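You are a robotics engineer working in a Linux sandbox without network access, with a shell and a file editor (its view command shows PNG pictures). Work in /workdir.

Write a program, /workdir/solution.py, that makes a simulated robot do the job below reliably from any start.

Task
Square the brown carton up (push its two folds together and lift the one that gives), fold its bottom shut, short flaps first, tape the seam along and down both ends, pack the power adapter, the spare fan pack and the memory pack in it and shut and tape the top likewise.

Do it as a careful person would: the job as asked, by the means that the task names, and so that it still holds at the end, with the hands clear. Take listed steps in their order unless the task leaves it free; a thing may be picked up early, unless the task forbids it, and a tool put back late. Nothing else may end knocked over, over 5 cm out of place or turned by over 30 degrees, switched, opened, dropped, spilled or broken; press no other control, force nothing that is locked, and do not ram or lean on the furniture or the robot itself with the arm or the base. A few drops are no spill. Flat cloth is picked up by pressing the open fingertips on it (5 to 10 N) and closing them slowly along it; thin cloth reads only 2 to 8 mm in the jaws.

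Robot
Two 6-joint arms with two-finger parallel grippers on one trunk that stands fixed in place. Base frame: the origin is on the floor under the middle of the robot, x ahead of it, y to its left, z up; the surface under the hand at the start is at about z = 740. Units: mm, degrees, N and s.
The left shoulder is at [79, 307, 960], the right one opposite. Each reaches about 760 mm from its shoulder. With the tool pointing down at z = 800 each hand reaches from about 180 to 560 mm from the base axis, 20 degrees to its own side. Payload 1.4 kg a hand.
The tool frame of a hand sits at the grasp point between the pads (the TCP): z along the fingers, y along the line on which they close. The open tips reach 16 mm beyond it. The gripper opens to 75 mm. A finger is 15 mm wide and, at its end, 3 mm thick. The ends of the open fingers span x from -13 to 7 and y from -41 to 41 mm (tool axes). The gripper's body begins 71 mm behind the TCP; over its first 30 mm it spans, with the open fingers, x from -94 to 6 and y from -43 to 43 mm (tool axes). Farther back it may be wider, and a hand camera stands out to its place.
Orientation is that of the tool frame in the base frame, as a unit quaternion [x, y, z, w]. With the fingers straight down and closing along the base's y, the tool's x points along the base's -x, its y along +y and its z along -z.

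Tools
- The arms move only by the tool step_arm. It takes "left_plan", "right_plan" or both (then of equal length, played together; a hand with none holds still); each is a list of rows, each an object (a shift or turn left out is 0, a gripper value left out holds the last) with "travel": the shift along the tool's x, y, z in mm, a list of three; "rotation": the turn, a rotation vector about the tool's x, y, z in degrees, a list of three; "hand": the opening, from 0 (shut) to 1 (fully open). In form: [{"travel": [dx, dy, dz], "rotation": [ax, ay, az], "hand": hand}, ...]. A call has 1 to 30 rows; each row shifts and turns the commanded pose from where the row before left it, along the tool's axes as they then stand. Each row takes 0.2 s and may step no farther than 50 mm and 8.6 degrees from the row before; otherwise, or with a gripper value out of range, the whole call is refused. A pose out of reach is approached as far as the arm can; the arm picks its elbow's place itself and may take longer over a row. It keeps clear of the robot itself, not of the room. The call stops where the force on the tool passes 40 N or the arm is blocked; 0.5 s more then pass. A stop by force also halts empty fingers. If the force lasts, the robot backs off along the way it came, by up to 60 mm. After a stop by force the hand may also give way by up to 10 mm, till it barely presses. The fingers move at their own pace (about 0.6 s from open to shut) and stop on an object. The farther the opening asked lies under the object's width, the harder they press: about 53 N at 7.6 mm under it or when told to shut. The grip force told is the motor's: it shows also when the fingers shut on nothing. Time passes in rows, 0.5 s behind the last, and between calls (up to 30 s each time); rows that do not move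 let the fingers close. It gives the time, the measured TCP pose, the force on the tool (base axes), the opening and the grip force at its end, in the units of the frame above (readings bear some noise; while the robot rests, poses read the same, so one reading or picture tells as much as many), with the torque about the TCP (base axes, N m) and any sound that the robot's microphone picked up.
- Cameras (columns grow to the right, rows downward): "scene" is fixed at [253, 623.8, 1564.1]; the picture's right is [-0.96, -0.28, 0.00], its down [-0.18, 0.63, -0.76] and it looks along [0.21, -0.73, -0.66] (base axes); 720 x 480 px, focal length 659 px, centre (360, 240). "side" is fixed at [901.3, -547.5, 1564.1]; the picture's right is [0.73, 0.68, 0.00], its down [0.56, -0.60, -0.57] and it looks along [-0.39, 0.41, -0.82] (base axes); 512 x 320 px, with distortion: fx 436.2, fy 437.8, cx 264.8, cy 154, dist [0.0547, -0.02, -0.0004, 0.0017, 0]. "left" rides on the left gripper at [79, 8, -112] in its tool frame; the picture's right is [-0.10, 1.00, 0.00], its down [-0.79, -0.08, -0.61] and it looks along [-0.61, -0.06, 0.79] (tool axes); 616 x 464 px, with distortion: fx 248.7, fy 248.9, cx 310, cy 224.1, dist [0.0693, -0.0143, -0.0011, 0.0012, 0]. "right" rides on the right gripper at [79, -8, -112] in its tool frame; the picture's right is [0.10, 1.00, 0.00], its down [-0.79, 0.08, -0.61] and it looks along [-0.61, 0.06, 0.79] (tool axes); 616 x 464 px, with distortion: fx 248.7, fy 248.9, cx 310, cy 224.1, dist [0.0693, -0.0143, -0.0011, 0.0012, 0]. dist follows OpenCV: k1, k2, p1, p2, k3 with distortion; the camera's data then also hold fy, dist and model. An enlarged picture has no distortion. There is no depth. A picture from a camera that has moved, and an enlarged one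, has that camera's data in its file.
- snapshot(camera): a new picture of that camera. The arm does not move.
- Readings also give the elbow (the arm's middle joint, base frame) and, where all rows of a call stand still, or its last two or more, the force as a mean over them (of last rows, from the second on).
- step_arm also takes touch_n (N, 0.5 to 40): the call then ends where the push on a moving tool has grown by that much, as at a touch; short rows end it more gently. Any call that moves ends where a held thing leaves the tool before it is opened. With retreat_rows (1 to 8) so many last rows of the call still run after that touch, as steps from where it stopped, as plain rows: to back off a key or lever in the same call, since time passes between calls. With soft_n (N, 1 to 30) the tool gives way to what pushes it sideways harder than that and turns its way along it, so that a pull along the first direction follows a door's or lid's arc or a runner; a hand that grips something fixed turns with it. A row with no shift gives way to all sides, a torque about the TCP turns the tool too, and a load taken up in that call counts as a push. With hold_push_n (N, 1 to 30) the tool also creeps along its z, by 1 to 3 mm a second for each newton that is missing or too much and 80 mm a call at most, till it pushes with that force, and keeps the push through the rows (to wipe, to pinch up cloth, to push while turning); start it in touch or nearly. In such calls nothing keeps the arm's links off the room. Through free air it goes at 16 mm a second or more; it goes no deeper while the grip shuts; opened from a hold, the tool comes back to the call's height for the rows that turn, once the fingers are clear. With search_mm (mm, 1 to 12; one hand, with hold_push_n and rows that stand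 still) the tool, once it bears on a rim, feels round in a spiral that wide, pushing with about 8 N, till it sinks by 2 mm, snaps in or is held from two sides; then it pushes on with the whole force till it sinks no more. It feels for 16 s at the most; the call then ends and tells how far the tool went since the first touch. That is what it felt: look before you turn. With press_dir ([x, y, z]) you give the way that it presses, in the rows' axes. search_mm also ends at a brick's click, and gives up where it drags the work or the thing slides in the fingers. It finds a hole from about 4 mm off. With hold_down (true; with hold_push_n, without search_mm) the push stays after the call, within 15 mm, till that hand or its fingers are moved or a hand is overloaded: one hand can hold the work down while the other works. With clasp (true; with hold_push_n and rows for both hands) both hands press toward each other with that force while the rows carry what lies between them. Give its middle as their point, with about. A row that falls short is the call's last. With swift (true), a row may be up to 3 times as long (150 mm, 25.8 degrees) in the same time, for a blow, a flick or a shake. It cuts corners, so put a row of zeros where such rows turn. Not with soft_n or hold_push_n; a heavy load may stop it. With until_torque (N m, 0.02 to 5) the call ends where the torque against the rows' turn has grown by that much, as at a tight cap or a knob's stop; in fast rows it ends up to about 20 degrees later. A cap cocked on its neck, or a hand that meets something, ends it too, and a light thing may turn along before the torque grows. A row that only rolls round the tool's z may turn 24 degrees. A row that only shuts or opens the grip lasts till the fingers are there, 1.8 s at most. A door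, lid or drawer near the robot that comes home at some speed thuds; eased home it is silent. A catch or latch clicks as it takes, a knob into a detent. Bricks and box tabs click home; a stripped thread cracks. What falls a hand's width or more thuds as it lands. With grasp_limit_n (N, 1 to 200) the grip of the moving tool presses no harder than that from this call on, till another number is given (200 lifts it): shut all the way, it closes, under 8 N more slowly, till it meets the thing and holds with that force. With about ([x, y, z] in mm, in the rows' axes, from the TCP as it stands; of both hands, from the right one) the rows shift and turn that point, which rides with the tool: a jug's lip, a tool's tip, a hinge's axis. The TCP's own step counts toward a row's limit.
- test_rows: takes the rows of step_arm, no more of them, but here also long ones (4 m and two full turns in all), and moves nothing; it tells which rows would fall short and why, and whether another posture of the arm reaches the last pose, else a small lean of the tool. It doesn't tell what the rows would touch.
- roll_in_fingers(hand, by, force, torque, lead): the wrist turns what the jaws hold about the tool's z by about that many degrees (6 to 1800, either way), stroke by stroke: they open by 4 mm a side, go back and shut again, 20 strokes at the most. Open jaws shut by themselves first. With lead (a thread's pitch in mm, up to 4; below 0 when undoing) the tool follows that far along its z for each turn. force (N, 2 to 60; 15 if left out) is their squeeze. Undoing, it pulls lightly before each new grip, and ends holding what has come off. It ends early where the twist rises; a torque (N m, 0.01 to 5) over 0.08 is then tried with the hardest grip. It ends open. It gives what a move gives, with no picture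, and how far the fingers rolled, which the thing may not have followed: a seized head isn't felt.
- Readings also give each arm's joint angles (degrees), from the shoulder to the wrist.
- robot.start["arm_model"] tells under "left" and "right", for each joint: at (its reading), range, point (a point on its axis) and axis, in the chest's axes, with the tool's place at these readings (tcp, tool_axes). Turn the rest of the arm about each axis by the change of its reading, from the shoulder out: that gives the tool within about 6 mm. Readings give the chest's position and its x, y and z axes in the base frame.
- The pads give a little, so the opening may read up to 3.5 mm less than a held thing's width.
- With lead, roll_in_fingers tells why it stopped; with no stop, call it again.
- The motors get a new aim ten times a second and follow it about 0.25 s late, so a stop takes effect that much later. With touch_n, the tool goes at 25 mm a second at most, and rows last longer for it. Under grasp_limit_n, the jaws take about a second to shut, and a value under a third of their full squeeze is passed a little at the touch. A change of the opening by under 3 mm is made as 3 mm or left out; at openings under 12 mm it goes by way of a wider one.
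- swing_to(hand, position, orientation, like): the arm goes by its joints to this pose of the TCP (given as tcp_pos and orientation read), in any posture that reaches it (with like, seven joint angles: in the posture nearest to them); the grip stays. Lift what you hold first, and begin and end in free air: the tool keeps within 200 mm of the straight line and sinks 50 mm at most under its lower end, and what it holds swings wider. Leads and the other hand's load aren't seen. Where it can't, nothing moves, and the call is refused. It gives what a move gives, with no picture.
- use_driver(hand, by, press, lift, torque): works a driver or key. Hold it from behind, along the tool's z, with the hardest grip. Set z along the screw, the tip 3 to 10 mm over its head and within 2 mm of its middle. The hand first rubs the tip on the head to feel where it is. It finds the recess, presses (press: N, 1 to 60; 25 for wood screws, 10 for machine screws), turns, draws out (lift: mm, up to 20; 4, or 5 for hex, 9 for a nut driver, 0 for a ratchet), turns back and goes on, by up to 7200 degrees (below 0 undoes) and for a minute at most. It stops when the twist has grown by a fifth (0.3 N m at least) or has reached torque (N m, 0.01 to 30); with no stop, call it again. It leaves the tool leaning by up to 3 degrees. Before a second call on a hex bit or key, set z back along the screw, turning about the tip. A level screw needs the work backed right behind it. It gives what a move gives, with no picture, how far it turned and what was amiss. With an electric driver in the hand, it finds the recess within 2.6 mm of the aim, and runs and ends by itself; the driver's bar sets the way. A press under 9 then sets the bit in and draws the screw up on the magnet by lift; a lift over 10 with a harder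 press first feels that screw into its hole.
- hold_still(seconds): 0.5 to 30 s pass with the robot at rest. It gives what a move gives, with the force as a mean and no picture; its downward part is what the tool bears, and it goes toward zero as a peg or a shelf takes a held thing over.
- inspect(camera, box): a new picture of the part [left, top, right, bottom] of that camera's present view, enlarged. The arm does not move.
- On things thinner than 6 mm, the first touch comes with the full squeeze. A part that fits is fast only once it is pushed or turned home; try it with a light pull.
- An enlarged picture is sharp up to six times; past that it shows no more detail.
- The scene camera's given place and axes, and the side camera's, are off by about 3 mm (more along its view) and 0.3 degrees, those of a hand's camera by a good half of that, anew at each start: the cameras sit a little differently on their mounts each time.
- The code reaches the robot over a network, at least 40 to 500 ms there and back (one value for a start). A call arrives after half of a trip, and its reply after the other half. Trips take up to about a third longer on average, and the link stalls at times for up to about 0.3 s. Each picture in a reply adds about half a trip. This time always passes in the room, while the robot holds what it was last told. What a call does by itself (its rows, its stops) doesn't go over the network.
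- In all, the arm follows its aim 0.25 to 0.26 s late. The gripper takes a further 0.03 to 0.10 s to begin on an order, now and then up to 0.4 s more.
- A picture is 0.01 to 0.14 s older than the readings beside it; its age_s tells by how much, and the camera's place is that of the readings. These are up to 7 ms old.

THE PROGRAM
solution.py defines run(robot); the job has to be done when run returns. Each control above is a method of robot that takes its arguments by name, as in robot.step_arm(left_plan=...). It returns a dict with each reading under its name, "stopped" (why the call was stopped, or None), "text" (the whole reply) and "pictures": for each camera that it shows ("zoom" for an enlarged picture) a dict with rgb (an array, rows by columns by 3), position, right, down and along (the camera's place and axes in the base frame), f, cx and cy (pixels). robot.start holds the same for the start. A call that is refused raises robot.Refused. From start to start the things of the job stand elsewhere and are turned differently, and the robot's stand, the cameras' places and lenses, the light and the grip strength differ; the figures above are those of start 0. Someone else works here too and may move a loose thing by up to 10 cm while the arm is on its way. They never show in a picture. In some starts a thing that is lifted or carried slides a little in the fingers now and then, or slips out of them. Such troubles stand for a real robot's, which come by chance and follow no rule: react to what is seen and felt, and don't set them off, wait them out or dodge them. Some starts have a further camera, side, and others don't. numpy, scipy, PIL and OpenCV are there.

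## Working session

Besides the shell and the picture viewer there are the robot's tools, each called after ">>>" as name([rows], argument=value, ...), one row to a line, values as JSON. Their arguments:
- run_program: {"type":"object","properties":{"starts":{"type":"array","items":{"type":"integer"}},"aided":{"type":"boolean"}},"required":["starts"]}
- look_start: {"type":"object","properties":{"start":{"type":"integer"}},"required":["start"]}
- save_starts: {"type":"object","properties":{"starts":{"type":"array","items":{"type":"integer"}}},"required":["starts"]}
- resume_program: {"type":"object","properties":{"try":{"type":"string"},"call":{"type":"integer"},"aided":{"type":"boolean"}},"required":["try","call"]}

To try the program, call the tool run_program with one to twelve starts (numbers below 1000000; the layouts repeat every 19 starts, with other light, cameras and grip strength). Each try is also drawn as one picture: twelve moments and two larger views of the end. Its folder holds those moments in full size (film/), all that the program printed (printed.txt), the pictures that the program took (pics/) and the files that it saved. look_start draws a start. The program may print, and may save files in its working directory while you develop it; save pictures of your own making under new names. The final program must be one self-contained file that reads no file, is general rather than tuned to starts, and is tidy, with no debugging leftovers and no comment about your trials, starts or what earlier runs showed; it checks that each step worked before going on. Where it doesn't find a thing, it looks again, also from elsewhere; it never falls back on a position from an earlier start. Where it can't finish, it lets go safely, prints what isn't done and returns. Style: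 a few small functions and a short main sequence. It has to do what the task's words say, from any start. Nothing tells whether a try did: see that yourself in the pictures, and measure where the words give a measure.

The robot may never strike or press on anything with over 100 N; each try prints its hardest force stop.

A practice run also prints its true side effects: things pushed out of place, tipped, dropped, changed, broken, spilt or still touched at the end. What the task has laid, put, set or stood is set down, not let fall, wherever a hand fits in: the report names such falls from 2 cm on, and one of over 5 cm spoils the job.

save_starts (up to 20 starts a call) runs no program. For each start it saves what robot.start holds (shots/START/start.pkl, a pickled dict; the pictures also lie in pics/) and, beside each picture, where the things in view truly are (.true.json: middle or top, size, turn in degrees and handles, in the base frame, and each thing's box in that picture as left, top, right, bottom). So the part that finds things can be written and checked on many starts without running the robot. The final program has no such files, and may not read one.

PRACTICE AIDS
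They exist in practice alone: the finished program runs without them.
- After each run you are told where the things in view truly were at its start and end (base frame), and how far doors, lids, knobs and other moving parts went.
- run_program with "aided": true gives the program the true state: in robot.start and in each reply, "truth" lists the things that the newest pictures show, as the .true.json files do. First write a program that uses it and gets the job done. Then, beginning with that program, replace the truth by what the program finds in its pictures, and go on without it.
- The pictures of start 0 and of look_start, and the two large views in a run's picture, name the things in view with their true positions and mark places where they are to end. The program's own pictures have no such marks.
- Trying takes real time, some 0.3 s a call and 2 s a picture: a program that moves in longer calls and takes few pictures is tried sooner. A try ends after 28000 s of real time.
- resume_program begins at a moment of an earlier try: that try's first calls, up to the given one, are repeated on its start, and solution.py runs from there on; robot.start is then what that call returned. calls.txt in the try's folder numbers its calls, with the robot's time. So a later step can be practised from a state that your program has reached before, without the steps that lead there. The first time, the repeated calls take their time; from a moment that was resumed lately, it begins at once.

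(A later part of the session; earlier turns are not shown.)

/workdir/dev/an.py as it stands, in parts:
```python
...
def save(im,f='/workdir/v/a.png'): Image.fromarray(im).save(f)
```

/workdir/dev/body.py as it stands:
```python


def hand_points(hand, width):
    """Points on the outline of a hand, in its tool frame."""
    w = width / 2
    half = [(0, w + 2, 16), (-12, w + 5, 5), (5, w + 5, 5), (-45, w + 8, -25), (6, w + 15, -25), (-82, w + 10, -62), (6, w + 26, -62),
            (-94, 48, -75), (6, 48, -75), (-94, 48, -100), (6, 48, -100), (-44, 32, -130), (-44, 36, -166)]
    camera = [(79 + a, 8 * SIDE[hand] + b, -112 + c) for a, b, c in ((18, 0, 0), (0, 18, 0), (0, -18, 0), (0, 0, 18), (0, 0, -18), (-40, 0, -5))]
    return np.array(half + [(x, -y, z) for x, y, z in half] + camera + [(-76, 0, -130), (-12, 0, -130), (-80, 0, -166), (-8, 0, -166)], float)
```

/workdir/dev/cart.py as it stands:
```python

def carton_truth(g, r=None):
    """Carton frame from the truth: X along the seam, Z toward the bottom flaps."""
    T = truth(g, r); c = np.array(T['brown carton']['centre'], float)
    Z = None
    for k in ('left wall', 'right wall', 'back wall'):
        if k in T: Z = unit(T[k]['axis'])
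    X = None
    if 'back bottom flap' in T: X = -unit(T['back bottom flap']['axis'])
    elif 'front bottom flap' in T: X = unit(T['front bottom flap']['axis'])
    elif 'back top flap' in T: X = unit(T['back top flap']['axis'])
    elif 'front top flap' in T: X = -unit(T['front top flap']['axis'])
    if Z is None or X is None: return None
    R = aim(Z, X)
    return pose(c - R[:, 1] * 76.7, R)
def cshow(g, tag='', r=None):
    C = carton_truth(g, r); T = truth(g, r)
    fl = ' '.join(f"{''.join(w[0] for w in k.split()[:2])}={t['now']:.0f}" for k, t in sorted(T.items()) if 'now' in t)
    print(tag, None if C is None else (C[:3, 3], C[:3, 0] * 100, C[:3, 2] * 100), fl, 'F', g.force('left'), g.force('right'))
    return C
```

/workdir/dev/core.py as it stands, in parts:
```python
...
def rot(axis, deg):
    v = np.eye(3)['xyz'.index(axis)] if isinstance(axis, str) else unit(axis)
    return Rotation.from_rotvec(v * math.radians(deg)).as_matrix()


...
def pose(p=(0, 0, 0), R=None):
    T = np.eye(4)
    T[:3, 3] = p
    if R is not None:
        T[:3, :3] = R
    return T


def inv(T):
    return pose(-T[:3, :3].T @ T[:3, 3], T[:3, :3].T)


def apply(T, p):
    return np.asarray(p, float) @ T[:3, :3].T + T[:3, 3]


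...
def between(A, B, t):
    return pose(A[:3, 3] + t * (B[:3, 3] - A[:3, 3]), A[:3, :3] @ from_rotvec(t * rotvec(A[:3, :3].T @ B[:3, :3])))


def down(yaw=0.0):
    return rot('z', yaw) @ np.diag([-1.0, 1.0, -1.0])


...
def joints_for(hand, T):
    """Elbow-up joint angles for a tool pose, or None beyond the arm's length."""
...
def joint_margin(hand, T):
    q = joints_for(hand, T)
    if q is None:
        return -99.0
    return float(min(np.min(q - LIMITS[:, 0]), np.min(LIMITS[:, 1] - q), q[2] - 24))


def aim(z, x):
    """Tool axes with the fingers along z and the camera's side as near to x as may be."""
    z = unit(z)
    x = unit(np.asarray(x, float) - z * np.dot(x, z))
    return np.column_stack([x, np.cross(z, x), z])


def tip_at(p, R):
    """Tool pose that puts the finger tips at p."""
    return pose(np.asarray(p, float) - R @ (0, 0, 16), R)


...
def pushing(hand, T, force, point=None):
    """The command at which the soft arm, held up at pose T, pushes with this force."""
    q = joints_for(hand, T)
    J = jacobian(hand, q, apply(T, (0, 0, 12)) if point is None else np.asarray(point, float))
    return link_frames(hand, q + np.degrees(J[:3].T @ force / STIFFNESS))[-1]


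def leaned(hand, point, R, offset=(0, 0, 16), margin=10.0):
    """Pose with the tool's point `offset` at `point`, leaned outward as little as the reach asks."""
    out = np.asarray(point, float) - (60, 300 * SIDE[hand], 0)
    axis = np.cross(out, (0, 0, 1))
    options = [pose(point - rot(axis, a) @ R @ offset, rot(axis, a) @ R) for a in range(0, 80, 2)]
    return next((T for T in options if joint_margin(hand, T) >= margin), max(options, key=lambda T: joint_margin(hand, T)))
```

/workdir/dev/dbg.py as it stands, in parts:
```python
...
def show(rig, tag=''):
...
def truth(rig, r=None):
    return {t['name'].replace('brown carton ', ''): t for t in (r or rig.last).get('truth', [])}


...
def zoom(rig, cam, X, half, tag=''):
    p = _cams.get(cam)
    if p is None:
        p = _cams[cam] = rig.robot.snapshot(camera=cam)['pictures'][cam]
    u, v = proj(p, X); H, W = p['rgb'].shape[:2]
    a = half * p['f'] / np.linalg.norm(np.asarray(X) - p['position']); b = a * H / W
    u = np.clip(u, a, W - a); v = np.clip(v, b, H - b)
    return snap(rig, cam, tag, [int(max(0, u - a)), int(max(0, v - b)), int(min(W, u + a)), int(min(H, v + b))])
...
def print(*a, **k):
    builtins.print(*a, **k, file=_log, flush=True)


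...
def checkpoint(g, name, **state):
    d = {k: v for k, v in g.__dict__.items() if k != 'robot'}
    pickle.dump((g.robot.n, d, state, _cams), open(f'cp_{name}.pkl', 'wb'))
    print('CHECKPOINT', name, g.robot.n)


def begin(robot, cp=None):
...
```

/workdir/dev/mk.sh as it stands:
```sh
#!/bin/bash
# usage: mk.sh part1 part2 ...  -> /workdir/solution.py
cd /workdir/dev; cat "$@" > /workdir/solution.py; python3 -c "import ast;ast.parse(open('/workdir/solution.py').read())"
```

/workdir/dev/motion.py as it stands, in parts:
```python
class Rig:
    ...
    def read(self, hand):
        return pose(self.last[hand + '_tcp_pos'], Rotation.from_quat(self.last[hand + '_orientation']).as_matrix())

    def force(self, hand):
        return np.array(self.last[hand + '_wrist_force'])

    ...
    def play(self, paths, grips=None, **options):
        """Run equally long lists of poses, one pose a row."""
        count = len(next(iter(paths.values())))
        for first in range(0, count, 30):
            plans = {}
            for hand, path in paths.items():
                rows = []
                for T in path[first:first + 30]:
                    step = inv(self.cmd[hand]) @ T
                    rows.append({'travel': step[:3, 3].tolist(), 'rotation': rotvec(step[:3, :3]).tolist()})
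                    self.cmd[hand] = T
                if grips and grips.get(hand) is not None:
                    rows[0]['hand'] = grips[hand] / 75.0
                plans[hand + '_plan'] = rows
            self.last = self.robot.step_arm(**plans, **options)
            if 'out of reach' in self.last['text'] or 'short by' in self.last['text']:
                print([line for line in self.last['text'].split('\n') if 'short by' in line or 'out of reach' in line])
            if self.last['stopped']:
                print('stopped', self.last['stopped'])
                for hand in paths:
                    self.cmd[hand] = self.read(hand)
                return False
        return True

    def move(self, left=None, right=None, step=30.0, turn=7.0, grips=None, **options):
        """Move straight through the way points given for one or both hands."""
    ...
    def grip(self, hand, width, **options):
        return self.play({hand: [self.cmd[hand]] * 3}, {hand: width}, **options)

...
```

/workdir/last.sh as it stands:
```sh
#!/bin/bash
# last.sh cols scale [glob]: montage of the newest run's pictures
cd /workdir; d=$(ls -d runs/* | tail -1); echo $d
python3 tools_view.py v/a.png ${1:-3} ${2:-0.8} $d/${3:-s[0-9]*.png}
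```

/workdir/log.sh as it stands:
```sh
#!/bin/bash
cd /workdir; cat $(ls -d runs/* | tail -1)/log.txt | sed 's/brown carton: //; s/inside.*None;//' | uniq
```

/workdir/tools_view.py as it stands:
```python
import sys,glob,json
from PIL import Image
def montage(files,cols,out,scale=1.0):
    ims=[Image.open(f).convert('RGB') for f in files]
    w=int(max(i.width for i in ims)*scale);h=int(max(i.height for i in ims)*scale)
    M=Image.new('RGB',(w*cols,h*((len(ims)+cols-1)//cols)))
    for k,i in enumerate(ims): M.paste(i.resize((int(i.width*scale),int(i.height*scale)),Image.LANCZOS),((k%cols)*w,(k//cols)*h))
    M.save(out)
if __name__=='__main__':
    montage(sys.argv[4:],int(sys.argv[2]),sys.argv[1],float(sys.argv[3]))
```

>>> resume_program(try="013_start15", call=36, aided=true)

```text
start 15: the program ran to its end; ended at 111 s after 15 calls; force stops 0; side effects: none; picture: runs/020_start15/film.png
truly, at the start (base frame, mm): brown carton middle [375.0, -129.0, 750.0], turned -90.0 degrees; power adapter middle [526.0, 106.0, 763.0], turned -71.0 degrees; brown carton inside top [335.0, -129.0, 826.0], turned -90.0 degrees; spare fan pack middle [302.0, 67.0, 761.0], turned -155.0 degrees; memory pack middle [420.0, 240.0, 757.0], turned -104.0 degrees; brown carton back wall middle [375.0, -279.0, 759.0], turned to 178.0 degrees (shut 90.0, open 0.0); grey work board middle [405.0, -204.0, 744.0], turned -90.0 degrees; brown carton back bottom flap middle [292.0, -279.0, 759.0], turned to 0.0 degrees (shut 90.0, open 0.0); brown carton right wall middle [375.0, -314.0, 752.0], turned to 2.0 degrees (shut 90.0, open 0.0); brown carton back top flap middle [459.0, -278.0, 759.0], turned to 0.0 degrees (shut 90.0, open 0.0); brown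 carton right bottom flap middle [296.0, -314.0, 752.0], turned to -0.0 degrees (shut 90.0, open 0.0); brown carton left wall middle [375.0, -94.0, 756.0], turned to 2.0 degrees (shut 90.0, open 0.0); brown carton front bottom flap middle [291.0, -129.0, 750.0], turned to 0.0 degrees (shut 90.0, open 0.0); brown carton right top flap middle [455.0, -313.0, 752.0], turned to -0.0 degrees (shut 90.0, open 0.0); brown carton front top flap middle [459.0, -128.0, 750.0], turned to 0.0 degrees (shut 90.0, open 0.0); brown carton left bottom flap middle [295.0, -94.0, 756.0], turned to 0.0 degrees (shut 90.0, open 0.0)
truly, at the end (base frame, mm): brown carton middle [385.0, -108.0, 750.0], turned -82.0 degrees; power adapter middle [526.0, 106.0, 763.0], turned -71.0 degrees; spare fan pack middle [300.0, 85.0, 761.0], turned -158.0 degrees; memory pack middle [420.0, 240.0, 757.0], turned -104.0 degrees; brown carton back wall middle [397.0, -190.0, 879.0], turned to 123.4 degrees (shut 90.0, open 0.0); brown carton back bottom flap middle [314.0, -202.0, 879.0], turned to 0.0 degrees (shut 90.0, open 0.0); brown carton right wall middle [407.0, -260.0, 813.0], turned to 56.6 degrees (shut 90.0, open 0.0); brown carton left wall middle [375.0, -39.0, 815.0], turned to 56.6 degrees (shut 90.0, open 0.0); brown carton left top flap middle [454.0, -28.0, 815.0], turned to 1.1 degrees (shut 90.0, open 0.0); brown carton back top flap middle [480.0, -178.0, 879.0], turned to 0.0 degrees (shut 90.0, open 0.0); brown carton right bottom flap middle [328.0, -271.0, 813.0], turned to -0.0 degrees (shut 90.0, open 0.0); brown carton right top flap middle [486.0, -248.0, 813.0], turned to -0.0 degrees (shut 90.0, open 0.0); brown carton left bottom flap middle [296.0, -51.0, 815.0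], turned to 1.3 degrees (shut 90.0, open 0.0); grey work board middle [405.0, -204.0, 744.0], turned -90.0 degrees; brown carton front top flap middle [468.0, -96.0, 750.0], turned to 0.3 degrees (shut 90.0, open 0.0); red tape gun middle [402.0, -512.0, 777.0], turned 6.0 degrees
truly, parts that move: brown carton back wall turns from 90 (shut) to 0 (open) degrees: 178 at the start, 90.6 to 178 on the way, 123.4 at the end; brown carton back bottom flap turns from 90 (shut) to 0 (open) degrees: 0 at the start, 0 to 0 on the way, 0 at the end; brown carton right wall turns from 90 (shut) to 0 (open) degrees: 2 at the start, 2 to 89.4 on the way, 56.6 at the end; brown carton back top flap turns from 90 (shut) to 0 (open) degrees: 0 at the start, 0 to 0 on the way, 0 at the end; brown carton right bottom flap turns from 90 (shut) to 0 (open) degrees: -0 at the start, -0 to -0 on the way, -0 at the end; brown carton left wall turns from 90 (shut) to 0 (open) degrees: 2 at the start, 2 to 89.4 on the way, 56.6 at the end; brown carton front bottom flap turns from 90 (shut) to 0 (open) degrees: 0 at the start, 0 to 0.4 on the way, 0.4 at the end; brown carton right top flap turns from 90 (shut) to 0 (open) degrees: -0 at the start, -0 to -0 on the way, -0 at the end
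```

```bash
cd /workdir; ./log.sh | sed 's/array//g'; ./last.sh 3 1.0
```

```text
 (([367. , -96. , 826.7]), ([-5. , 99.9,  0. ]), ([-99.9,  -5. ,   0. ])) bb=-0 bt=0 bw=91 fb=0 lb=1 lt=1 lw=89 rb=-0 rt=-0 rw=89 F [-0.1 -1.5 -0.2] [-0.3 -0.2 -0.7]
 (([367. , -96. , 826.7]), ([-5. , 99.9,  0. ]), ([-99.9,  -5. ,   0. ])) bb=-0 bt=0 bw=91 fb=0 ft=0 lb=1 lt=1 lw=89 rb=-0 rt=-0 rw=89 F [0.1 0.4 1.1] [-0.1  0.6  1.2]
 (([367. , -96. , 826.7]), ([-5. , 99.9,  0. ]), ([-99.9,  -5. ,   0. ])) bb=-0 bt=0 bw=91 fb=0 ft=0 lb=1 lt=1 lw=89 rb=-0 rt=-0 rw=89 F [-0.3  0.9  2.1] [ 1.4 -1.8 -0.6]
 t=91.8 | l [354.5  39.6 834.3] err [-0.1  0.2  1.9] [-0.2 -0.1  0.1] F [-0.3  0.9  2.1] w 50.2 | r [ 369.9 -230.   839.2] err [-0.2 -1.  -0.3] [0.2 0.4 0. ] F [ 1.4 -1.8 -0.6] w 0.0 
 (([370. , -96. , 826.7]), ([-9. , 99.6,  0. ]), ([-99.6,  -9. ,   0. ])) bb=-0 bt=0 bw=91 fb=0 ft=0 lb=1 lt=1 lw=89 rb=-0 rt=-0 rw=89 F [-2.5  7.8  0.4] [ 2.5 -7.5 -0.1]
 t=93.9 | l [352.9  30.4 834.3] err [  1.8  20.6 -19.7] [3.8 2.7 4.2] F [-2.5  7.8  0.4] w 50.2 | r [ 373.5 -219.9  841.6] err [ 11.  -19.1  -7.9] [-4.7 -2.4 -1.2] F [ 2.5 -7.5 -0.1] w 0.0 
 (([368.2, -86.6, 837.2]), ([ -8.9,  99. , -11. ]), ([-99.6,  -9. ,   0. ])) bb=-0 bt=0 bw=98 fb=0 ft=0 lb=1 lt=1 lw=82 rb=-0 rt=-0 rw=82 F [0.2 4.8 0.7] [ 0.7 -5.3  0.1]
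 t=95.8 | l [353.1  28.7 860.3] err [  2.5  18.6 -18.9] [3.6 2.4 4. ] F [0.2 4.8 0.7] w 50.2 | r [ 372.7 -219.9  864.6] err [ 10.  -19.1 -10. ] [-4.9 -2.5 -1.2] F [ 0.7 -5.3  0.1] w 0.0 
0 (([387.3, -93.7, 841.8]), ([-14.8,  97.8, -15. ]), ([-98.9, -15. ,   0. ])) bb=-0 bt=0 bw=116 fb=0 ft=0 lb=1 lt=1 lw=64 rb=-0 rt=-0 rw=64 F [-2.9  9.4  3.1] [-0.4 -4.1 -0.1]
30 (([380.9, -81. , 854.4]), ([-13.4,  94.8, -28.9]), ([-99., -14.,   0.])) bb=-0 bt=0 bw=117 ft=0 lb=1 lt=1 lw=63 rb=-0 rt=-0 rw=63 F [ 0.5  0.6 -0.1] [ 0.4 -1.4 -0.7]
60 (([ 385. , -108. ,  826.7]), ([-14.,  99.,   0.]), ([-99., -14.,   0.])) bb=0 bt=0 bw=98 fb=0 ft=0 lb=1 lt=1 lw=82 rb=-0 rt=-0 rw=82 F [1.7 0.9 0.1] [-0.2  0.2 -0.9]
90 (([ 385. , -108. ,  826.7]), ([-14.,  99.,   0.]), ([-99., -14.,   0.])) bb=0 bt=0 bw=101 fb=0 ft=0 lb=1 lt=1 lw=79 rb=-0 rt=-0 rw=79 F [-1.7 -0.9  2.9] [ 0.4 -0.2  0.3]
 (([ 385. , -108. ,  826.7]), ([-14.,  99.,   0.]), ([-99., -14.,   0.])) bb=0 bt=0 bw=103 fb=0 ft=0 lb=1 lt=1 lw=77 rb=-0 rt=-0 rw=77 F [1.9 0.5 8.7] [ 0.1 -4.1  8.1]
 (([ 385. , -108. ,  826.7]), ([-14.,  99.,   0.]), ([-99., -14.,   0.])) bb=0 bt=0 bw=127 fb=0 ft=0 lb=1 lt=1 lw=53 rb=-0 rt=-0 rw=53 F [-1.6 -1.7  0.3] [-0.6  0.   2.1]
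 (([ 385. , -108. ,  826.7]), ([-14.,  99.,   0.]), ([-99., -14.,   0.])) bb=0 bt=0 bw=123 ft=0 lb=1 lt=1 lw=57 rb=-0 rt=-0 rw=57 F [-1.7 -0.8 -0.8] [-1.2  1.1 -0.9]
CHECKPOINT P1 50
runs/020_start15
```

View /workdir/v/a.png

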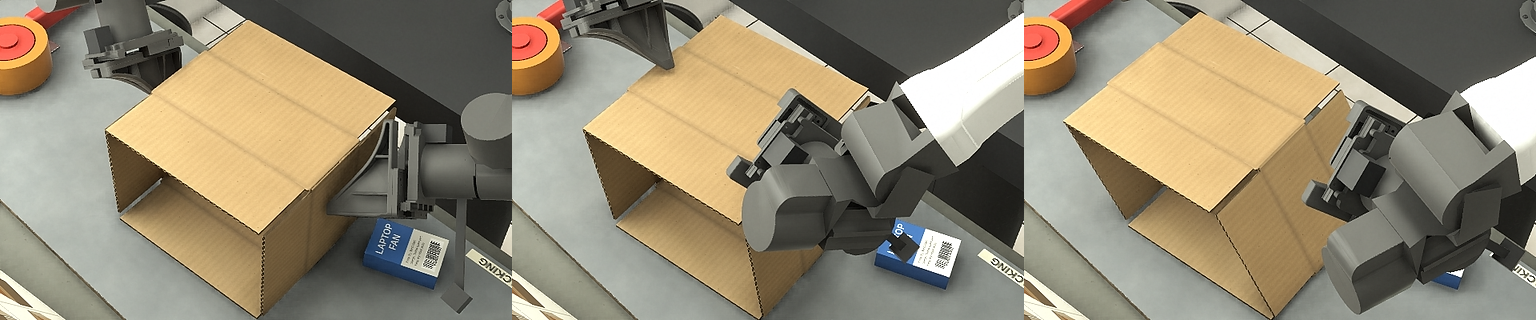

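View /workdir/runs/020_start15/film.png

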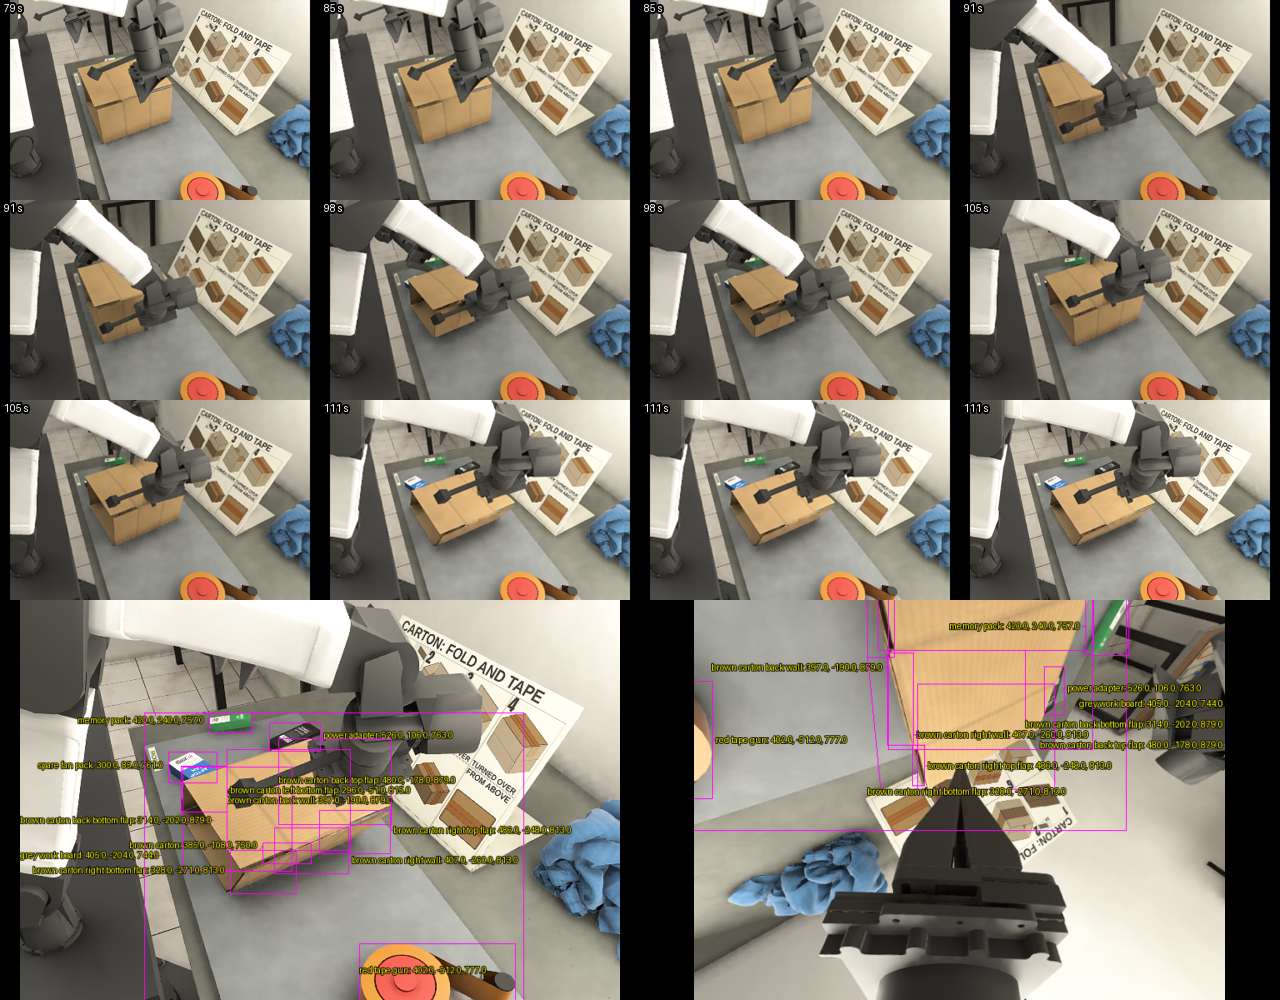

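```bash
cd /workdir; python3 -c "
from PIL import Image
im=Image.open('runs/020_start15/s01__side.png'); im.resize((im.width*3,im.height*3),Image.BICUBIC).save('v/a.png')"
```

```text
(no output)
```

View /workdir/v/a.png

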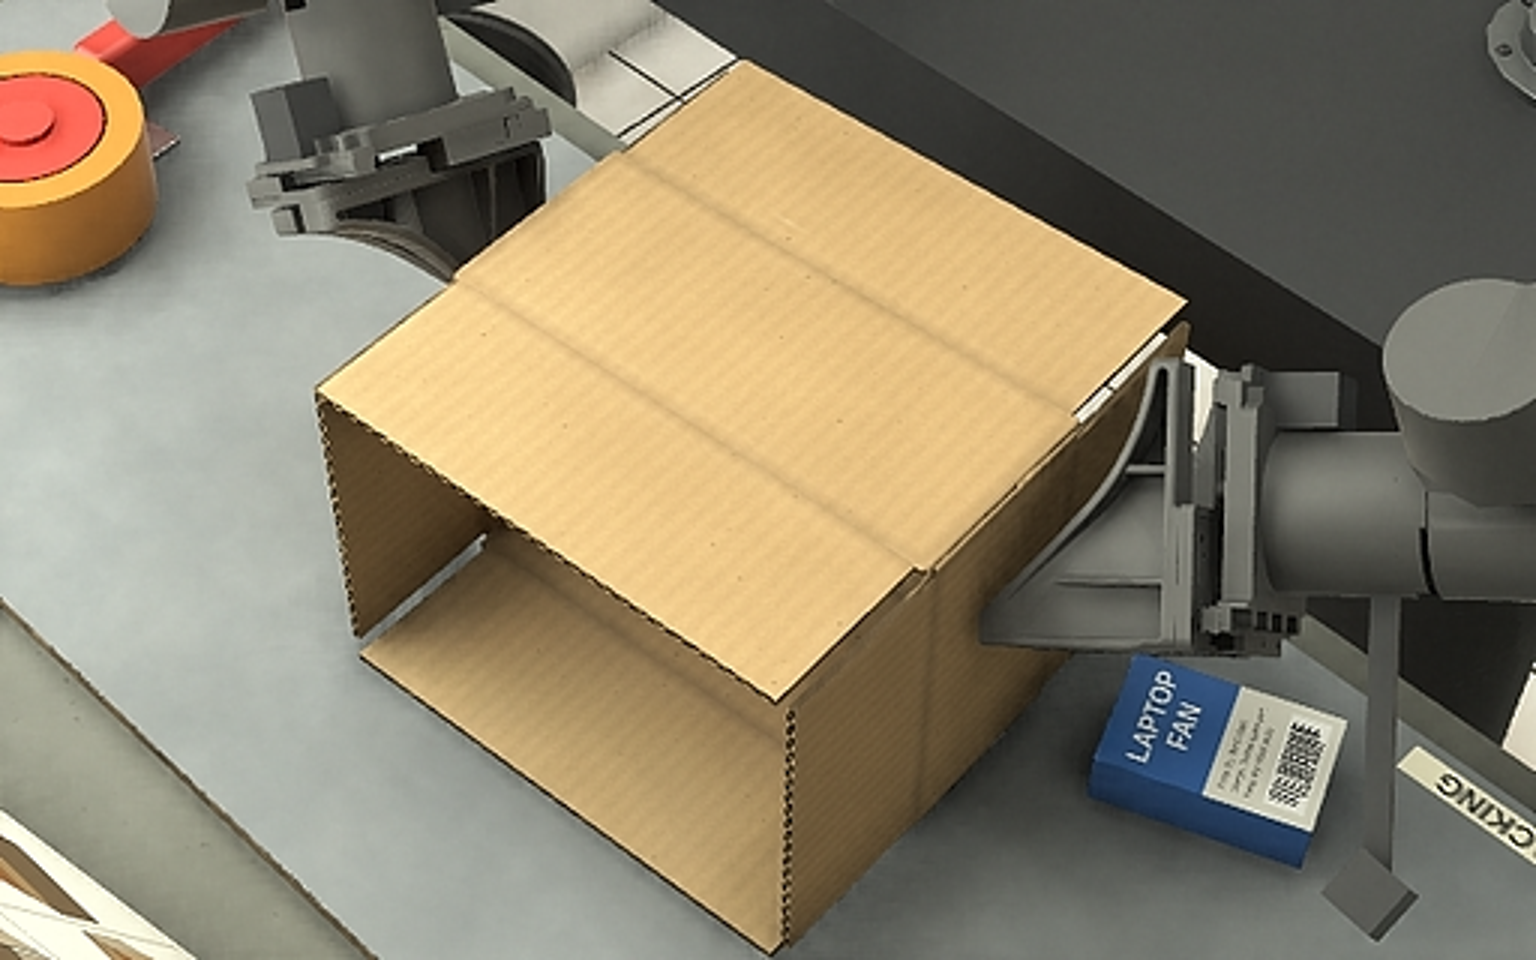

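```bash
cd /workdir/dev; cat > e11.py <<'E'
def run(robot):
    g, _ = begin(robot)
    A = leaned('left', np.array([430, -30, 760]), aim((0, -0.7, -1), (-1, 0, 0)))
    g.move(left=pose((0, 0, 80)) @ A, grips={'left': 0})
    g.move(left=pushing('left', A, (0, 0, -25)), step=10)
    for name, R, w in (('down', down(), 0), ('down open', down(), 50), ('side35', aim((0, 0.7, -1), (-1, 0, 0)), 0), ('-x side 35', aim((-0.5, 0, -1), (-1, 0, 0)), 0), ('+x side 35', aim((0.7, 0, -1), (-1, 0, 0)), 0)):
        P = lambda x, y=-230, z=760: tip_at((x, y, z), R)
        x0 = 320 if name[0] == '-' else 400
        g.move(right=P(x0, z=800), grips={'right': w})
        g.move(right=pushing('right', P(x0), (0, 0, -8)), step=8)
        out = []
        for y in (-250, -270, -290, -310, -270, -250, -230, -210):
            g.move(right=pushing('right', P(x0, y), (0, 0, -8)), step=8)
            g.play({'right': [g.cmd['right']] * 4})
            out.append((y, round(apply(g.read('right'), (0, 0, 16))[1]), g.force('right')))
        print(name, out, truth(g)['brown carton']['centre'])
        g.move(right=P(x0, -210, 800))
    g.move(left=pose((0, 0, 80)) @ A)
    R = down(); P = lambda y: tip_at((430, y, 760), R)
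    g.move(right=pushing('right', P(-170), (0, 0, -8)), step=8)
    for y in (-180, -190, -200, -210, -220, -200, -180, -160):
        g.move(right=pushing('right', P(y), (0, 0, -8)), step=8); g.play({'right': [g.cmd['right']] * 4})
        print(y, g.read('right')[:3, 3], g.force('right'), truth(g)['brown carton']['centre'])
E
./mk.sh core.py motion.py dbg.py body.py cart.py e11.py
```

```text
(no output)
```

>>> run_program(starts=[23], aided=true)

```text
start 23: the program ran to its end; ended at 170 s after 115 calls; force stops 0; side effects: parcel back is still touched; picture: runs/021_start23/film.png
truly, at the start (base frame, mm): brown carton middle [430.0, -105.0, 750.0], turned -90.0 degrees; power adapter middle [544.0, 69.0, 763.0], turned -1.0 degrees; brown carton inside top [390.0, -105.0, 826.0], turned -90.0 degrees; spare fan pack middle [401.0, 140.0, 761.0], turned 161.0 degrees; memory pack middle [487.0, 242.0, 758.0], turned -82.0 degrees; brown carton back bottom flap middle [346.0, -255.0, 759.0], turned to 0.0 degrees (shut 90.0, open 0.0); brown carton front bottom flap middle [346.0, -105.0, 750.0], turned to 0.0 degrees (shut 90.0, open 0.0); brown carton left bottom flap middle [350.0, -70.0, 756.0], turned to 0.0 degrees (shut 90.0, open 0.0); brown carton back wall middle [430.0, -255.0, 759.0], turned to 178.0 degrees (shut 90.0, open 0.0); brown carton left wall middle [430.0, -70.0, 756.0], turned to 2.0 degrees (shut 90.0, open 0.0); grey work board middle [460.0, -180.0, 744.0], turned -90.0 degrees; brown carton back top flap middle [514.0, -255.0, 759.0], turned to 0.0 degrees (shut 90.0, open 0.0); brown carton front top flap middle [514.0, -105.0, 750.0], turned to 0.0 degrees (shut 90.0, open 0.0); brown carton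 left top flap middle [510.0, -70.0, 756.0], turned to 0.0 degrees (shut 90.0, open 0.0); red tape gun middle [456.0, -488.0, 777.0], turned 6.0 degrees
truly, at the end (base frame, mm): brown carton middle [423.0, -103.0, 750.0], turned -87.0 degrees; power adapter middle [544.0, 69.0, 763.0], turned -1.0 degrees; brown carton inside top [383.0, -105.0, 826.0], turned -87.0 degrees; spare fan pack middle [401.0, 140.0, 761.0], turned 161.0 degrees; memory pack middle [487.0, 242.0, 758.0], turned -82.0 degrees; grey work board middle [460.0, -180.0, 744.0], turned -90.0 degrees; brown carton back wall middle [430.0, -252.0, 759.0], turned to 178.0 degrees (shut 90.0, open 0.0); brown carton back bottom flap middle [347.0, -257.0, 759.0], turned to 0.4 degrees (shut 90.0, open 0.0); brown carton left wall middle [421.0, -68.0, 756.0], turned to 2.0 degrees (shut 90.0, open 0.0); brown carton back top flap middle [514.0, -248.0, 759.0], turned to 0.0 degrees (shut 90.0, open 0.0); brown carton front bottom flap middle [339.0, -107.0, 750.0], turned to 0.0 degrees (shut 90.0, open 0.0); brown carton left top flap middle [501.0, -63.0, 756.0], turned to 0.0 degrees (shut 90.0, open 0.0); brown carton front top flap middle [506.0, -98.0, 750.0], turned to 0.0 degrees (shut 90.0, open 0.0); brown carton left bottom flap middle [341.0, -72.0, 756.0], turned to 0.0 degrees (shut 90.0, open 0.0); red tape gun middle [456.0, -489.0, 777.0], turned 6.0 degrees; carton leaflet middle [796.0, -71.0, 873.0], turned -81.0 degrees
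truly, parts that move: brown carton back bottom flap turns from 90 (shut) to 0 (open) degrees: 0 at the start, 0 to 0.5 on the way, 0.4 at the end; brown carton front bottom flap turns from 90 (shut) to 0 (open) degrees: 0 at the start, 0 to 0 on the way, 0 at the end; brown carton left bottom flap turns from 90 (shut) to 0 (open) degrees: 0 at the start, 0 to 0 on the way, 0 at the end; brown carton back wall turns from 90 (shut) to 0 (open) degrees: 178 at the start, 178 to 178 on the way, 178 at the end; brown carton left wall turns from 90 (shut) to 0 (open) degrees: 2 at the start, 2 to 2 on the way, 2 at the end; brown carton back top flap turns from 90 (shut) to 0 (open) degrees: 0 at the start, 0 to 0 on the way, 0 at the end; brown carton front top flap turns from 90 (shut) to 0 (open) degrees: 0 at the start, 0 to 0 on the way, 0 at the end; brown carton left top flap turns from 90 (shut) to 0 (open) degrees: 0 at the start, 0 to 0 on the way, 0 at the end
```

```bash
cd /workdir; ./log.sh | sed 's/array//g'
```

```text
down [(-250, -234, ([0.7, 2.9, 4.8])), (-270, -252, ([0.7, 3.7, 5.9])), (-290, -273, ([0.6, 3.6, 6.8])), (-310, -291, ([1.4, 3.5, 6. ])), (-270, -286, ([ 1.3, -3.9,  7.2])), (-250, -265, ([-0.5, -2.6,  6.8])), (-230, -250, ([-0.2, -3.7,  6.2])), (-210, -237, ([-1.1, -3.8,  5.4]))] [425.0, -98.0, 754.0]
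down open [(-250, -233, ([0.5, 3.6, 7.3])), (-270, -256, ([0.6, 2.7, 4.6])), (-290, -279, ([0.3, 2.9, 5. ])), (-310, -301, ([-0.8,  1.1,  4. ])), (-270, -295, ([-0.8, -5.5,  6.8])), (-250, -275, ([-0.6, -6.1,  7.4])), (-230, -249, ([ 0.1, -3.4,  4.9])), (-210, -234, ([-1.1, -4. ,  5.9]))] [426.0, -98.0, 754.0]
side35 [(-250, -245, ([-0.7,  1.5,  4.3])), (-270, -265, ([-0.3,  3. ,  4.6])), (-290, -285, ([-0.7,  2.5,  3.4])), (-310, -306, ([-0.3,  2.5,  3.7])), (-270, -284, ([-0.8, -3.5,  7.5])), (-250, -271, ([-0.1, -5.3,  9.4])), (-230, -256, ([ 0.2, -5.9, 10. ])), (-210, -237, ([ 0. , -5.7,  8.6]))] [423.0, -98.0, 754.0]
-x side 35 [(-250, -231, ([1.8, 2.4, 8.9])), (-270, -246, ([1.2, 4.1, 7.7])), (-290, -267, ([1.3, 4. , 7.6])), (-310, -288, ([2.2, 3.7, 7.6])), (-270, -283, ([ 0.2, -2.9,  8.1])), (-250, -269, ([ 0.6, -4.1,  8.7])), (-230, -253, ([-0.7, -5.7,  8. ])), (-210, -237, ([ 0. , -4.5,  8.4]))] [419.0, -98.0, 754.0]
+x side 35 [(-250, -237, ([-9.9,  1.1, 25.3])), (-270, -238, ([-9.2,  4.3, 22.3])), (-290, -245, ([-5.6,  4.7, 15.5])), (-310, -307, ([-4.8, -0.7, 17.6])), (-270, -274, ([-6.4, -1. , 19.5])), (-250, -252, ([-7.3, -1.4, 19.3])), (-230, -232, ([-6.7, -2. , 20.2])), (-210, -209, ([-7.5, -1.2, 21.1]))] [422.0, -99.0, 751.0]
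-180 [ 416.3 -184.1  776.2] [ 0.3 -0.1  8.2] [422.0, -102.0, 750.0]
-190 [ 416.6 -185.9  775.9] [-0.3  1.   8.3] [422.0, -102.0, 750.0]
-200 [ 416.7 -187.2  775.6] [-1.6  2.9  8.4] [422.0, -102.0, 750.0]
-210 [ 416.9 -188.5  775.5] [-0.6  4.2  7.3] [422.0, -103.0, 750.0]
-220 [ 419.  -196.2  775.2] [-0.9  3.5  6.9] [422.0, -103.0, 750.0]
-200 [ 418.9 -193.5  775.4] [-2.1  0.5  8.3] [422.0, -103.0, 750.0]
-180 [ 418.7 -189.7  775.8] [-1.8 -2.1  8.2] [423.0, -103.0, 750.0]
-160 [ 418.7 -186.5  776.2] [-0.8 -4.4  8.5] [423.0, -103.0, 750.0]
```

```bash
cd /workdir/dev; cat > e10.py <<'E'
def run(robot):
    g, s = begin(robot, ('013', 'set155'))
    C0 = cshow(g)
    Z = np.array([0, 0, 1.0]); X = np.array([1.0, 0, 0])
    def stand(p, yaw, lift=0): return pose((p[0], p[1], 748 + 121 + lift), rot('z', yaw))
    C1 = stand((385, -150), 125)
    H = max((tip_at((0, -76.7, 88), aim(-Z - X, f * (X - Z))) for f in (1, -1)), key=lambda H: min(joint_margin('left', C @ H) for C in (C0, C1)))
    print([joints_for('left', C @ H) for C in (C0, between(C0, C1, .5), C1)])
    g.move(left=[pose((0, 0, 30)) @ C0 @ H @ pose((0, 0, -70)), C0 @ H @ pose((0, 0, -60))], right=[pose((-30, -130, 40)) @ g.cmd['right']] * 2, grips={'left': 45}); cshow(g)
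    g.move(left=C0 @ H, step=12); cshow(g); show(g)
    g.grip('left', 0, grasp_limit_n=25); cshow(g); show(g)
    zoom(g, 'side', C0[:3, 3], 300)
    g.move(left=pose((0, 0, 70)) @ C0 @ H, step=10); cshow(g); show(g)
    g.last = g.robot.hold_still(seconds=2); show(g)
    zoom(g, 'side', C0[:3, 3], 300)
    for t in (0.33, 0.66, 1):
        g.move(left=between(pose((0, 0, 70)) @ C0, pose((0, 0, 40)) @ C1, t) @ H, step=12, turn=4); cshow(g, t); show(g)
    zoom(g, 'side', C0[:3, 3], 300)
    g.move(left=C1 @ H, step=6); cshow(g); show(g)
    g.grip('left', 40); cshow(g)
    g.move(left=C1 @ H @ pose((0, 0, -70)), step=15); cshow(g)
    checkpoint(g, 'P1')
    zoom(g, 'side', C0[:3, 3], 300)
E
./mk.sh core.py motion.py dbg.py body.py cart.py e10.py
```

```text
(no output)
```

>>> resume_program(try="013_start15", call=36, aided=true)

```text
start 15: the program ran to its end; ended at 114 s after 15 calls; force stops 0; side effects: none; picture: runs/022_start15/film.png
truly, at the start (base frame, mm): brown carton middle [375.0, -129.0, 750.0], turned -90.0 degrees; power adapter middle [526.0, 106.0, 763.0], turned -71.0 degrees; brown carton inside top [335.0, -129.0, 826.0], turned -90.0 degrees; spare fan pack middle [302.0, 67.0, 761.0], turned -155.0 degrees; memory pack middle [420.0, 240.0, 757.0], turned -104.0 degrees; brown carton back wall middle [375.0, -279.0, 759.0], turned to 178.0 degrees (shut 90.0, open 0.0); grey work board middle [405.0, -204.0, 744.0], turned -90.0 degrees; brown carton back bottom flap middle [292.0, -279.0, 759.0], turned to 0.0 degrees (shut 90.0, open 0.0); brown carton right wall middle [375.0, -314.0, 752.0], turned to 2.0 degrees (shut 90.0, open 0.0); brown carton back top flap middle [459.0, -278.0, 759.0],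 turned to 0.0 degrees (shut 90.0, open 0.0); brown carton right bottom flap middle [296.0, -314.0, 752.0], turned to -0.0 degrees (shut 90.0, open 0.0); brown carton left wall middle [375.0, -94.0, 756.0], turned to 2.0 degrees (shut 90.0, open 0.0); brown carton front bottom flap middle [291.0, -129.0, 750.0], turned to 0.0 degrees (shut 90.0, open 0.0); brown carton right top flap middle [455.0, -313.0, 752.0], turned to -0.0 degrees (shut 90.0, open 0.0); brown carton front top flap middle [459.0, -128.0, 750.0], turned to 0.0 degrees (shut 90.0, open 0.0); brown carton left bottom flap middle [295.0, -94.0, 756.0], turned to 0.0 degrees (shut 90.0, open 0.0)
truly, at the end (base frame, mm): brown carton middle [368.0, -96.0, 750.0], turned -87.0 degrees; power adapter middle [526.0, 106.0, 763.0], turned -71.0 degrees; spare fan pack middle [300.0, 85.0, 761.0], turned -158.0 degrees; memory pack middle [420.0, 240.0, 757.0], turned -104.0 degrees; brown carton back top flap middle [452.0, -100.0, 903.0], turned to 0.0 degrees (shut 90.0, open 0.0); brown carton back wall middle [368.0, -104.0, 903.0], turned to 93.1 degrees (shut 90.0, open 0.0); brown carton back bottom flap middle [284.0, -108.0, 903.0], turned to 0.4 degrees (shut 90.0, open 0.0); brown carton left top flap middle [442.0, 15.0, 827.0], turned to 1.1 degrees (shut 90.0, open 0.0); brown carton left wall middle [362.0, 12.0, 827.0], turned to 86.9 degrees (shut 90.0, open 0.0); brown carton left bottom flap middle [283.0, 7.0, 827.0], turned to 1.4 degrees (shut 90.0, open 0.0); red tape gun middle [402.0, -512.0, 777.0], turned 6.0 degrees; brown carton right bottom flap middle [293.0, -215.0, 826.0], turned to -0.0 degrees (shut 90.0, open 0.0); brown carton right wall middle [373.0, -212.0,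 827.0], turned to 86.9 degrees (shut 90.0, open 0.0); brown carton right top flap middle [453.0, -208.0, 826.0], turned to -0.0 degrees (shut 90.0, open 0.0); brown carton front top flap middle [451.0, -92.0, 750.0], turned to 0.3 degrees (shut 90.0, open 0.0); brown carton front bottom flap middle [284.0, -100.0, 750.0], turned to 0.4 degrees (shut 90.0, open 0.0)
truly, parts that move: brown carton back wall turns from 90 (shut) to 0 (open) degrees: 178 at the start, 90.6 to 178 on the way, 93.1 at the end; brown carton back bottom flap turns from 90 (shut) to 0 (open) degrees: 0 at the start, 0 to 0.4 on the way, 0.4 at the end; brown carton right wall turns from 90 (shut) to 0 (open) degrees: 2 at the start, 2 to 89.4 on the way, 86.9 at the end; brown carton back top flap turns from 90 (shut) to 0 (open) degrees: 0 at the start, 0 to 0 on the way, 0 at the end; brown carton right bottom flap turns from 90 (shut) to 0 (open) degrees: -0 at the start, -0 to -0 on the way, -0 at the end; brown carton left wall turns from 90 (shut) to 0 (open) degrees: 2 at the start, 2 to 89.4 on the way, 86.9 at the end; brown carton front bottom flap turns from 90 (shut) to 0 (open) degrees: 0 at the start, 0 to 0.4 on the way, 0.4 at the end; brown carton right top flap turns from 90 (shut) to 0 (open) degrees: -0 at the start, -0 to -0 on the way, -0 at the end
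```

```bash
cd /workdir; ./log.sh | sed 's/array//g; s/| r .*//'; ./last.sh 2 1.0
```

```text
 (([367. , -96. , 826.7]), ([-5. , 99.9,  0. ]), ([-99.9,  -5. ,   0. ])) bb=-0 bt=0 bw=91 fb=0 lb=1 lt=1 lw=89 rb=-0 rt=-0 rw=89 F [-0.1 -1.5 -0.2] [-0.3 -0.2 -0.7]
[([ 80.1,  43.2, 141.3, -94.5, 127.9, -90. ]), ([ 65. ,  15.6, 115.5, -14.1, 114.6, -38.5]), ([44.5, 32.4, 74.4, 28.7, 82.6, -7.5])]
['left hand out of reach, approached as far as the arm can: row 22 (row 22: joint 4 at its end (1 is at the shoulder); short by 11.0 mm and 7.0 degrees)']
 (([367. , -96. , 826.7]), ([-5. , 99.9,  0. ]), ([-99.9,  -5. ,   0. ])) bb=-0 bt=0 bw=91 fb=0 ft=0 lb=1 lt=1 lw=89 rb=-0 rt=-0 rw=89 F [-0.5  0.3  0.5] [0.1 0.6 0.4]
 (([368. , -96. , 826.7]), ([-5. , 99.9,  0. ]), ([-99.9,  -5. ,   0. ])) bb=0 bt=0 bw=92 fb=0 ft=0 lb=1 lt=1 lw=88 rb=-0 rt=-0 rw=88 F [0.1 0.9 0.8] [-1.1  0.4 -0.2]
 t=91.7 | l [261.3 -69.9 933.2] err [-5.9 19.8 29.8] [-3.   5.7  2.9] F [0.1 0.9 0.8] w 45.3 
 (([368. , -96. , 826.7]), ([-5. , 99.9,  0. ]), ([-99.9,  -5. ,   0. ])) bb=0 bt=0 bw=93 fb=0 ft=0 lb=1 lt=1 lw=87 rb=-0 rt=-0 rw=87 F [-0.4 -0.2 -0.2] [ 0.8  0.5 -0.5]
 t=95.2 | l [262.5 -70.8 930.3] err [-4.7 18.9 26.9] [-2.3  5.6  2.9] F [-0.4 -0.2 -0.2] w 0.0 
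 (([368. , -96. , 826.7]), ([-5. , 99.9,  0. ]), ([-99.9,  -5. ,   0. ])) bb=0 bt=0 bw=93 fb=0 ft=0 lb=1 lt=1 lw=87 rb=-0 rt=-0 rw=87 F [-0.4  0.2 -0.9] [-0.1 -0.3  0.2]
 t=97.6 | l [269.9 -66.2 996.6] err [ 2.7 23.5 23.2] [-2.2  5.7  2.9] F [-0.4  0.2 -0.9] w 0.0 
 t=100.3 | l [269.9 -66.2 996.3] err [ 2.7 23.5 22.9] [-2.   5.8  2.9] F [-0.4  0.5 -0.8] w 0.0 
0.33 (([368. , -96. , 826.7]), ([-5. , 99.9,  0. ]), ([-99.9,  -5. ,   0. ])) bb=0 bt=0 bw=93 fb=0 ft=0 lb=1 lt=1 lw=87 rb=-0 rt=-0 rw=87 F [-0.7  2.  -0.5] [-0.4 -0.1 -0.3]
 t=102.9 | l [ 327.7  -75.9 1033.9] err [ 7.4 26.3 19.3] [-2.   5.4  2.9] F [-0.7  2.  -0.5] w 0.0 
0.66 (([368. , -96. , 826.7]), ([-5. , 99.9,  0. ]), ([-99.9,  -5. ,   0. ])) bb=0 bt=0 bw=93 fb=0 ft=0 lb=1 lt=1 lw=87 rb=-0 rt=-0 rw=87 F [-0.1  0.4 -0.4] [-0.1 -0.3 -0.5]
 t=105.2 | l [ 390.4  -71.9 1043.6] err [ 7.1 31.1 16.2] [-2.3  5.   2.8] F [-0.1  0.4 -0.4] w 0.0 
1 (([368. , -96. , 826.7]), ([-5. , 99.9,  0. ]), ([-99.9,  -5. ,   0. ])) bb=0 bt=0 bw=93 ft=0 lb=1 lt=1 lw=87 rb=-0 rt=-0 rw=87 F [-2.2  0.3 -1.6] [ 0.4 -0.2 -0.7]
 t=107.7 | l [ 445.3  -63.4 1019.6] err [ 4.  33.3 11.3] [-2.3  5.1  2.6] F [-2.2  0.3 -1.6] w 0.0 
 (([368. , -96. , 826.7]), ([-5. , 99.9,  0. ]), ([-99.9,  -5. ,   0. ])) bb=0 bt=0 bw=93 ft=0 lb=1 lt=1 lw=87 rb=-0 rt=-0 rw=87 F [ 1.7 -1.6  1.1] [-0.3  0.9 -0.1]
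 t=110.1 | l [443.8 -65.1 977.2] err [ 2.5 31.6  8.9] [-2.1  5.5  2.7] F [ 1.7 -1.6  1.1] w 0.0 
 (([368. , -96. , 826.7]), ([-5. , 99.9,  0. ]), ([-99.9,  -5. ,   0. ])) bb=0 bt=0 bw=93 ft=0 lb=1 lt=1 lw=87 rb=-0 rt=-0 rw=87 F [ 0.4 -0.9  0.8] [-0.3 -0.2 -0.6]
 (([368. , -96. , 826.7]), ([-5. , 99.9,  0. ]), ([-99.9,  -5. ,   0. ])) bb=0 bt=0 bw=93 fb=0 ft=0 lb=1 lt=1 lw=87 rb=-0 rt=-0 rw=87 F [ 0.5 -1.2  1. ] [-0.1 -0.6  0.1]
CHECKPOINT P1 50
runs/022_start15
```

View /workdir/v/a.png

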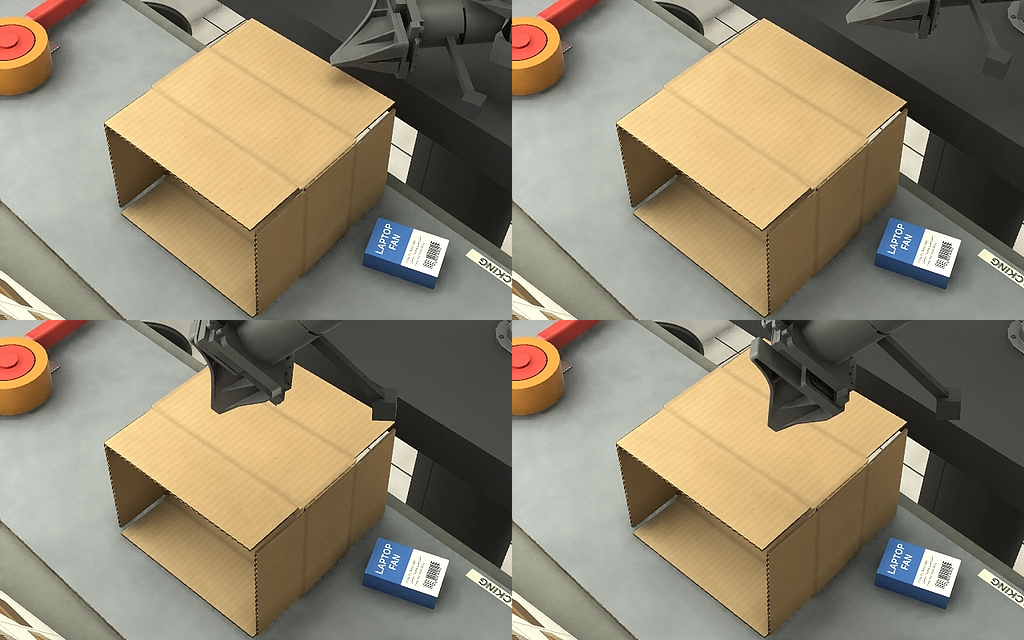

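```bash
cd /workdir/dev; python3 - <<'E'
s=open('motion.py').read()
s=s.replace("""        count = len(next(iter(paths.values())))
""","""        count = len(next(iter(paths.values())))
        for hand, path in paths.items():
            worst = min(path, key=lambda T: joint_margin(hand, T))
            if joint_margin(hand, worst) < 0:
                print('REACH', hand, worst[:3, 3], joints_for(hand, worst))
                raise RuntimeError('reach')
""")
open('motion.py','w').write(s)
s=open('e10.py').read()
s=s.replace("aim(-Z - X, f * (X - Z))","aim(-Z - 1.3 * X, f * (X - Z))")
s=s.replace("""    print([joints_for('left', C @ H) for C in (C0, between(C0, C1, .5), C1)])
""","""    hinge = pose((0, -76.7, 45.5)); B = C0 @ hinge @ pose(R=rot('x', 27)) @ inv(hinge)
    print([joints_for('left', C @ H) for C in (B, between(B, C1, .5), C1)])
    Cg = C0; C0 = B
""")
s=s.replace("g.move(left=[pose((0, 0, 30)) @ C0 @ H @ pose((0, 0, -70)), C0 @ H @ pose((0, 0, -60))]","g.move(left=[pose((0, 0, 30)) @ C0 @ H @ pose((0, 0, -70)), pose((0, 0, -25)) @ C0 @ H @ pose((0, 0, -60))]")
s=s.replace("g.move(left=C0 @ H, step=12)","g.move(left=pose((0, 0, -15)) @ C0 @ H, step=12)")
s=s.replace("g.grip('left', 0, grasp_limit_n=25)","g.move(left=C0 @ H, step=4, grips={'left': 0}, grasp_limit_n=25)").replace("grips={'left': 45}","grips={'left': 60}")
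open('e10.py','w').write(s)
E
./mk.sh core.py motion.py dbg.py body.py cart.py e10.py
```

```text
(no output)
```

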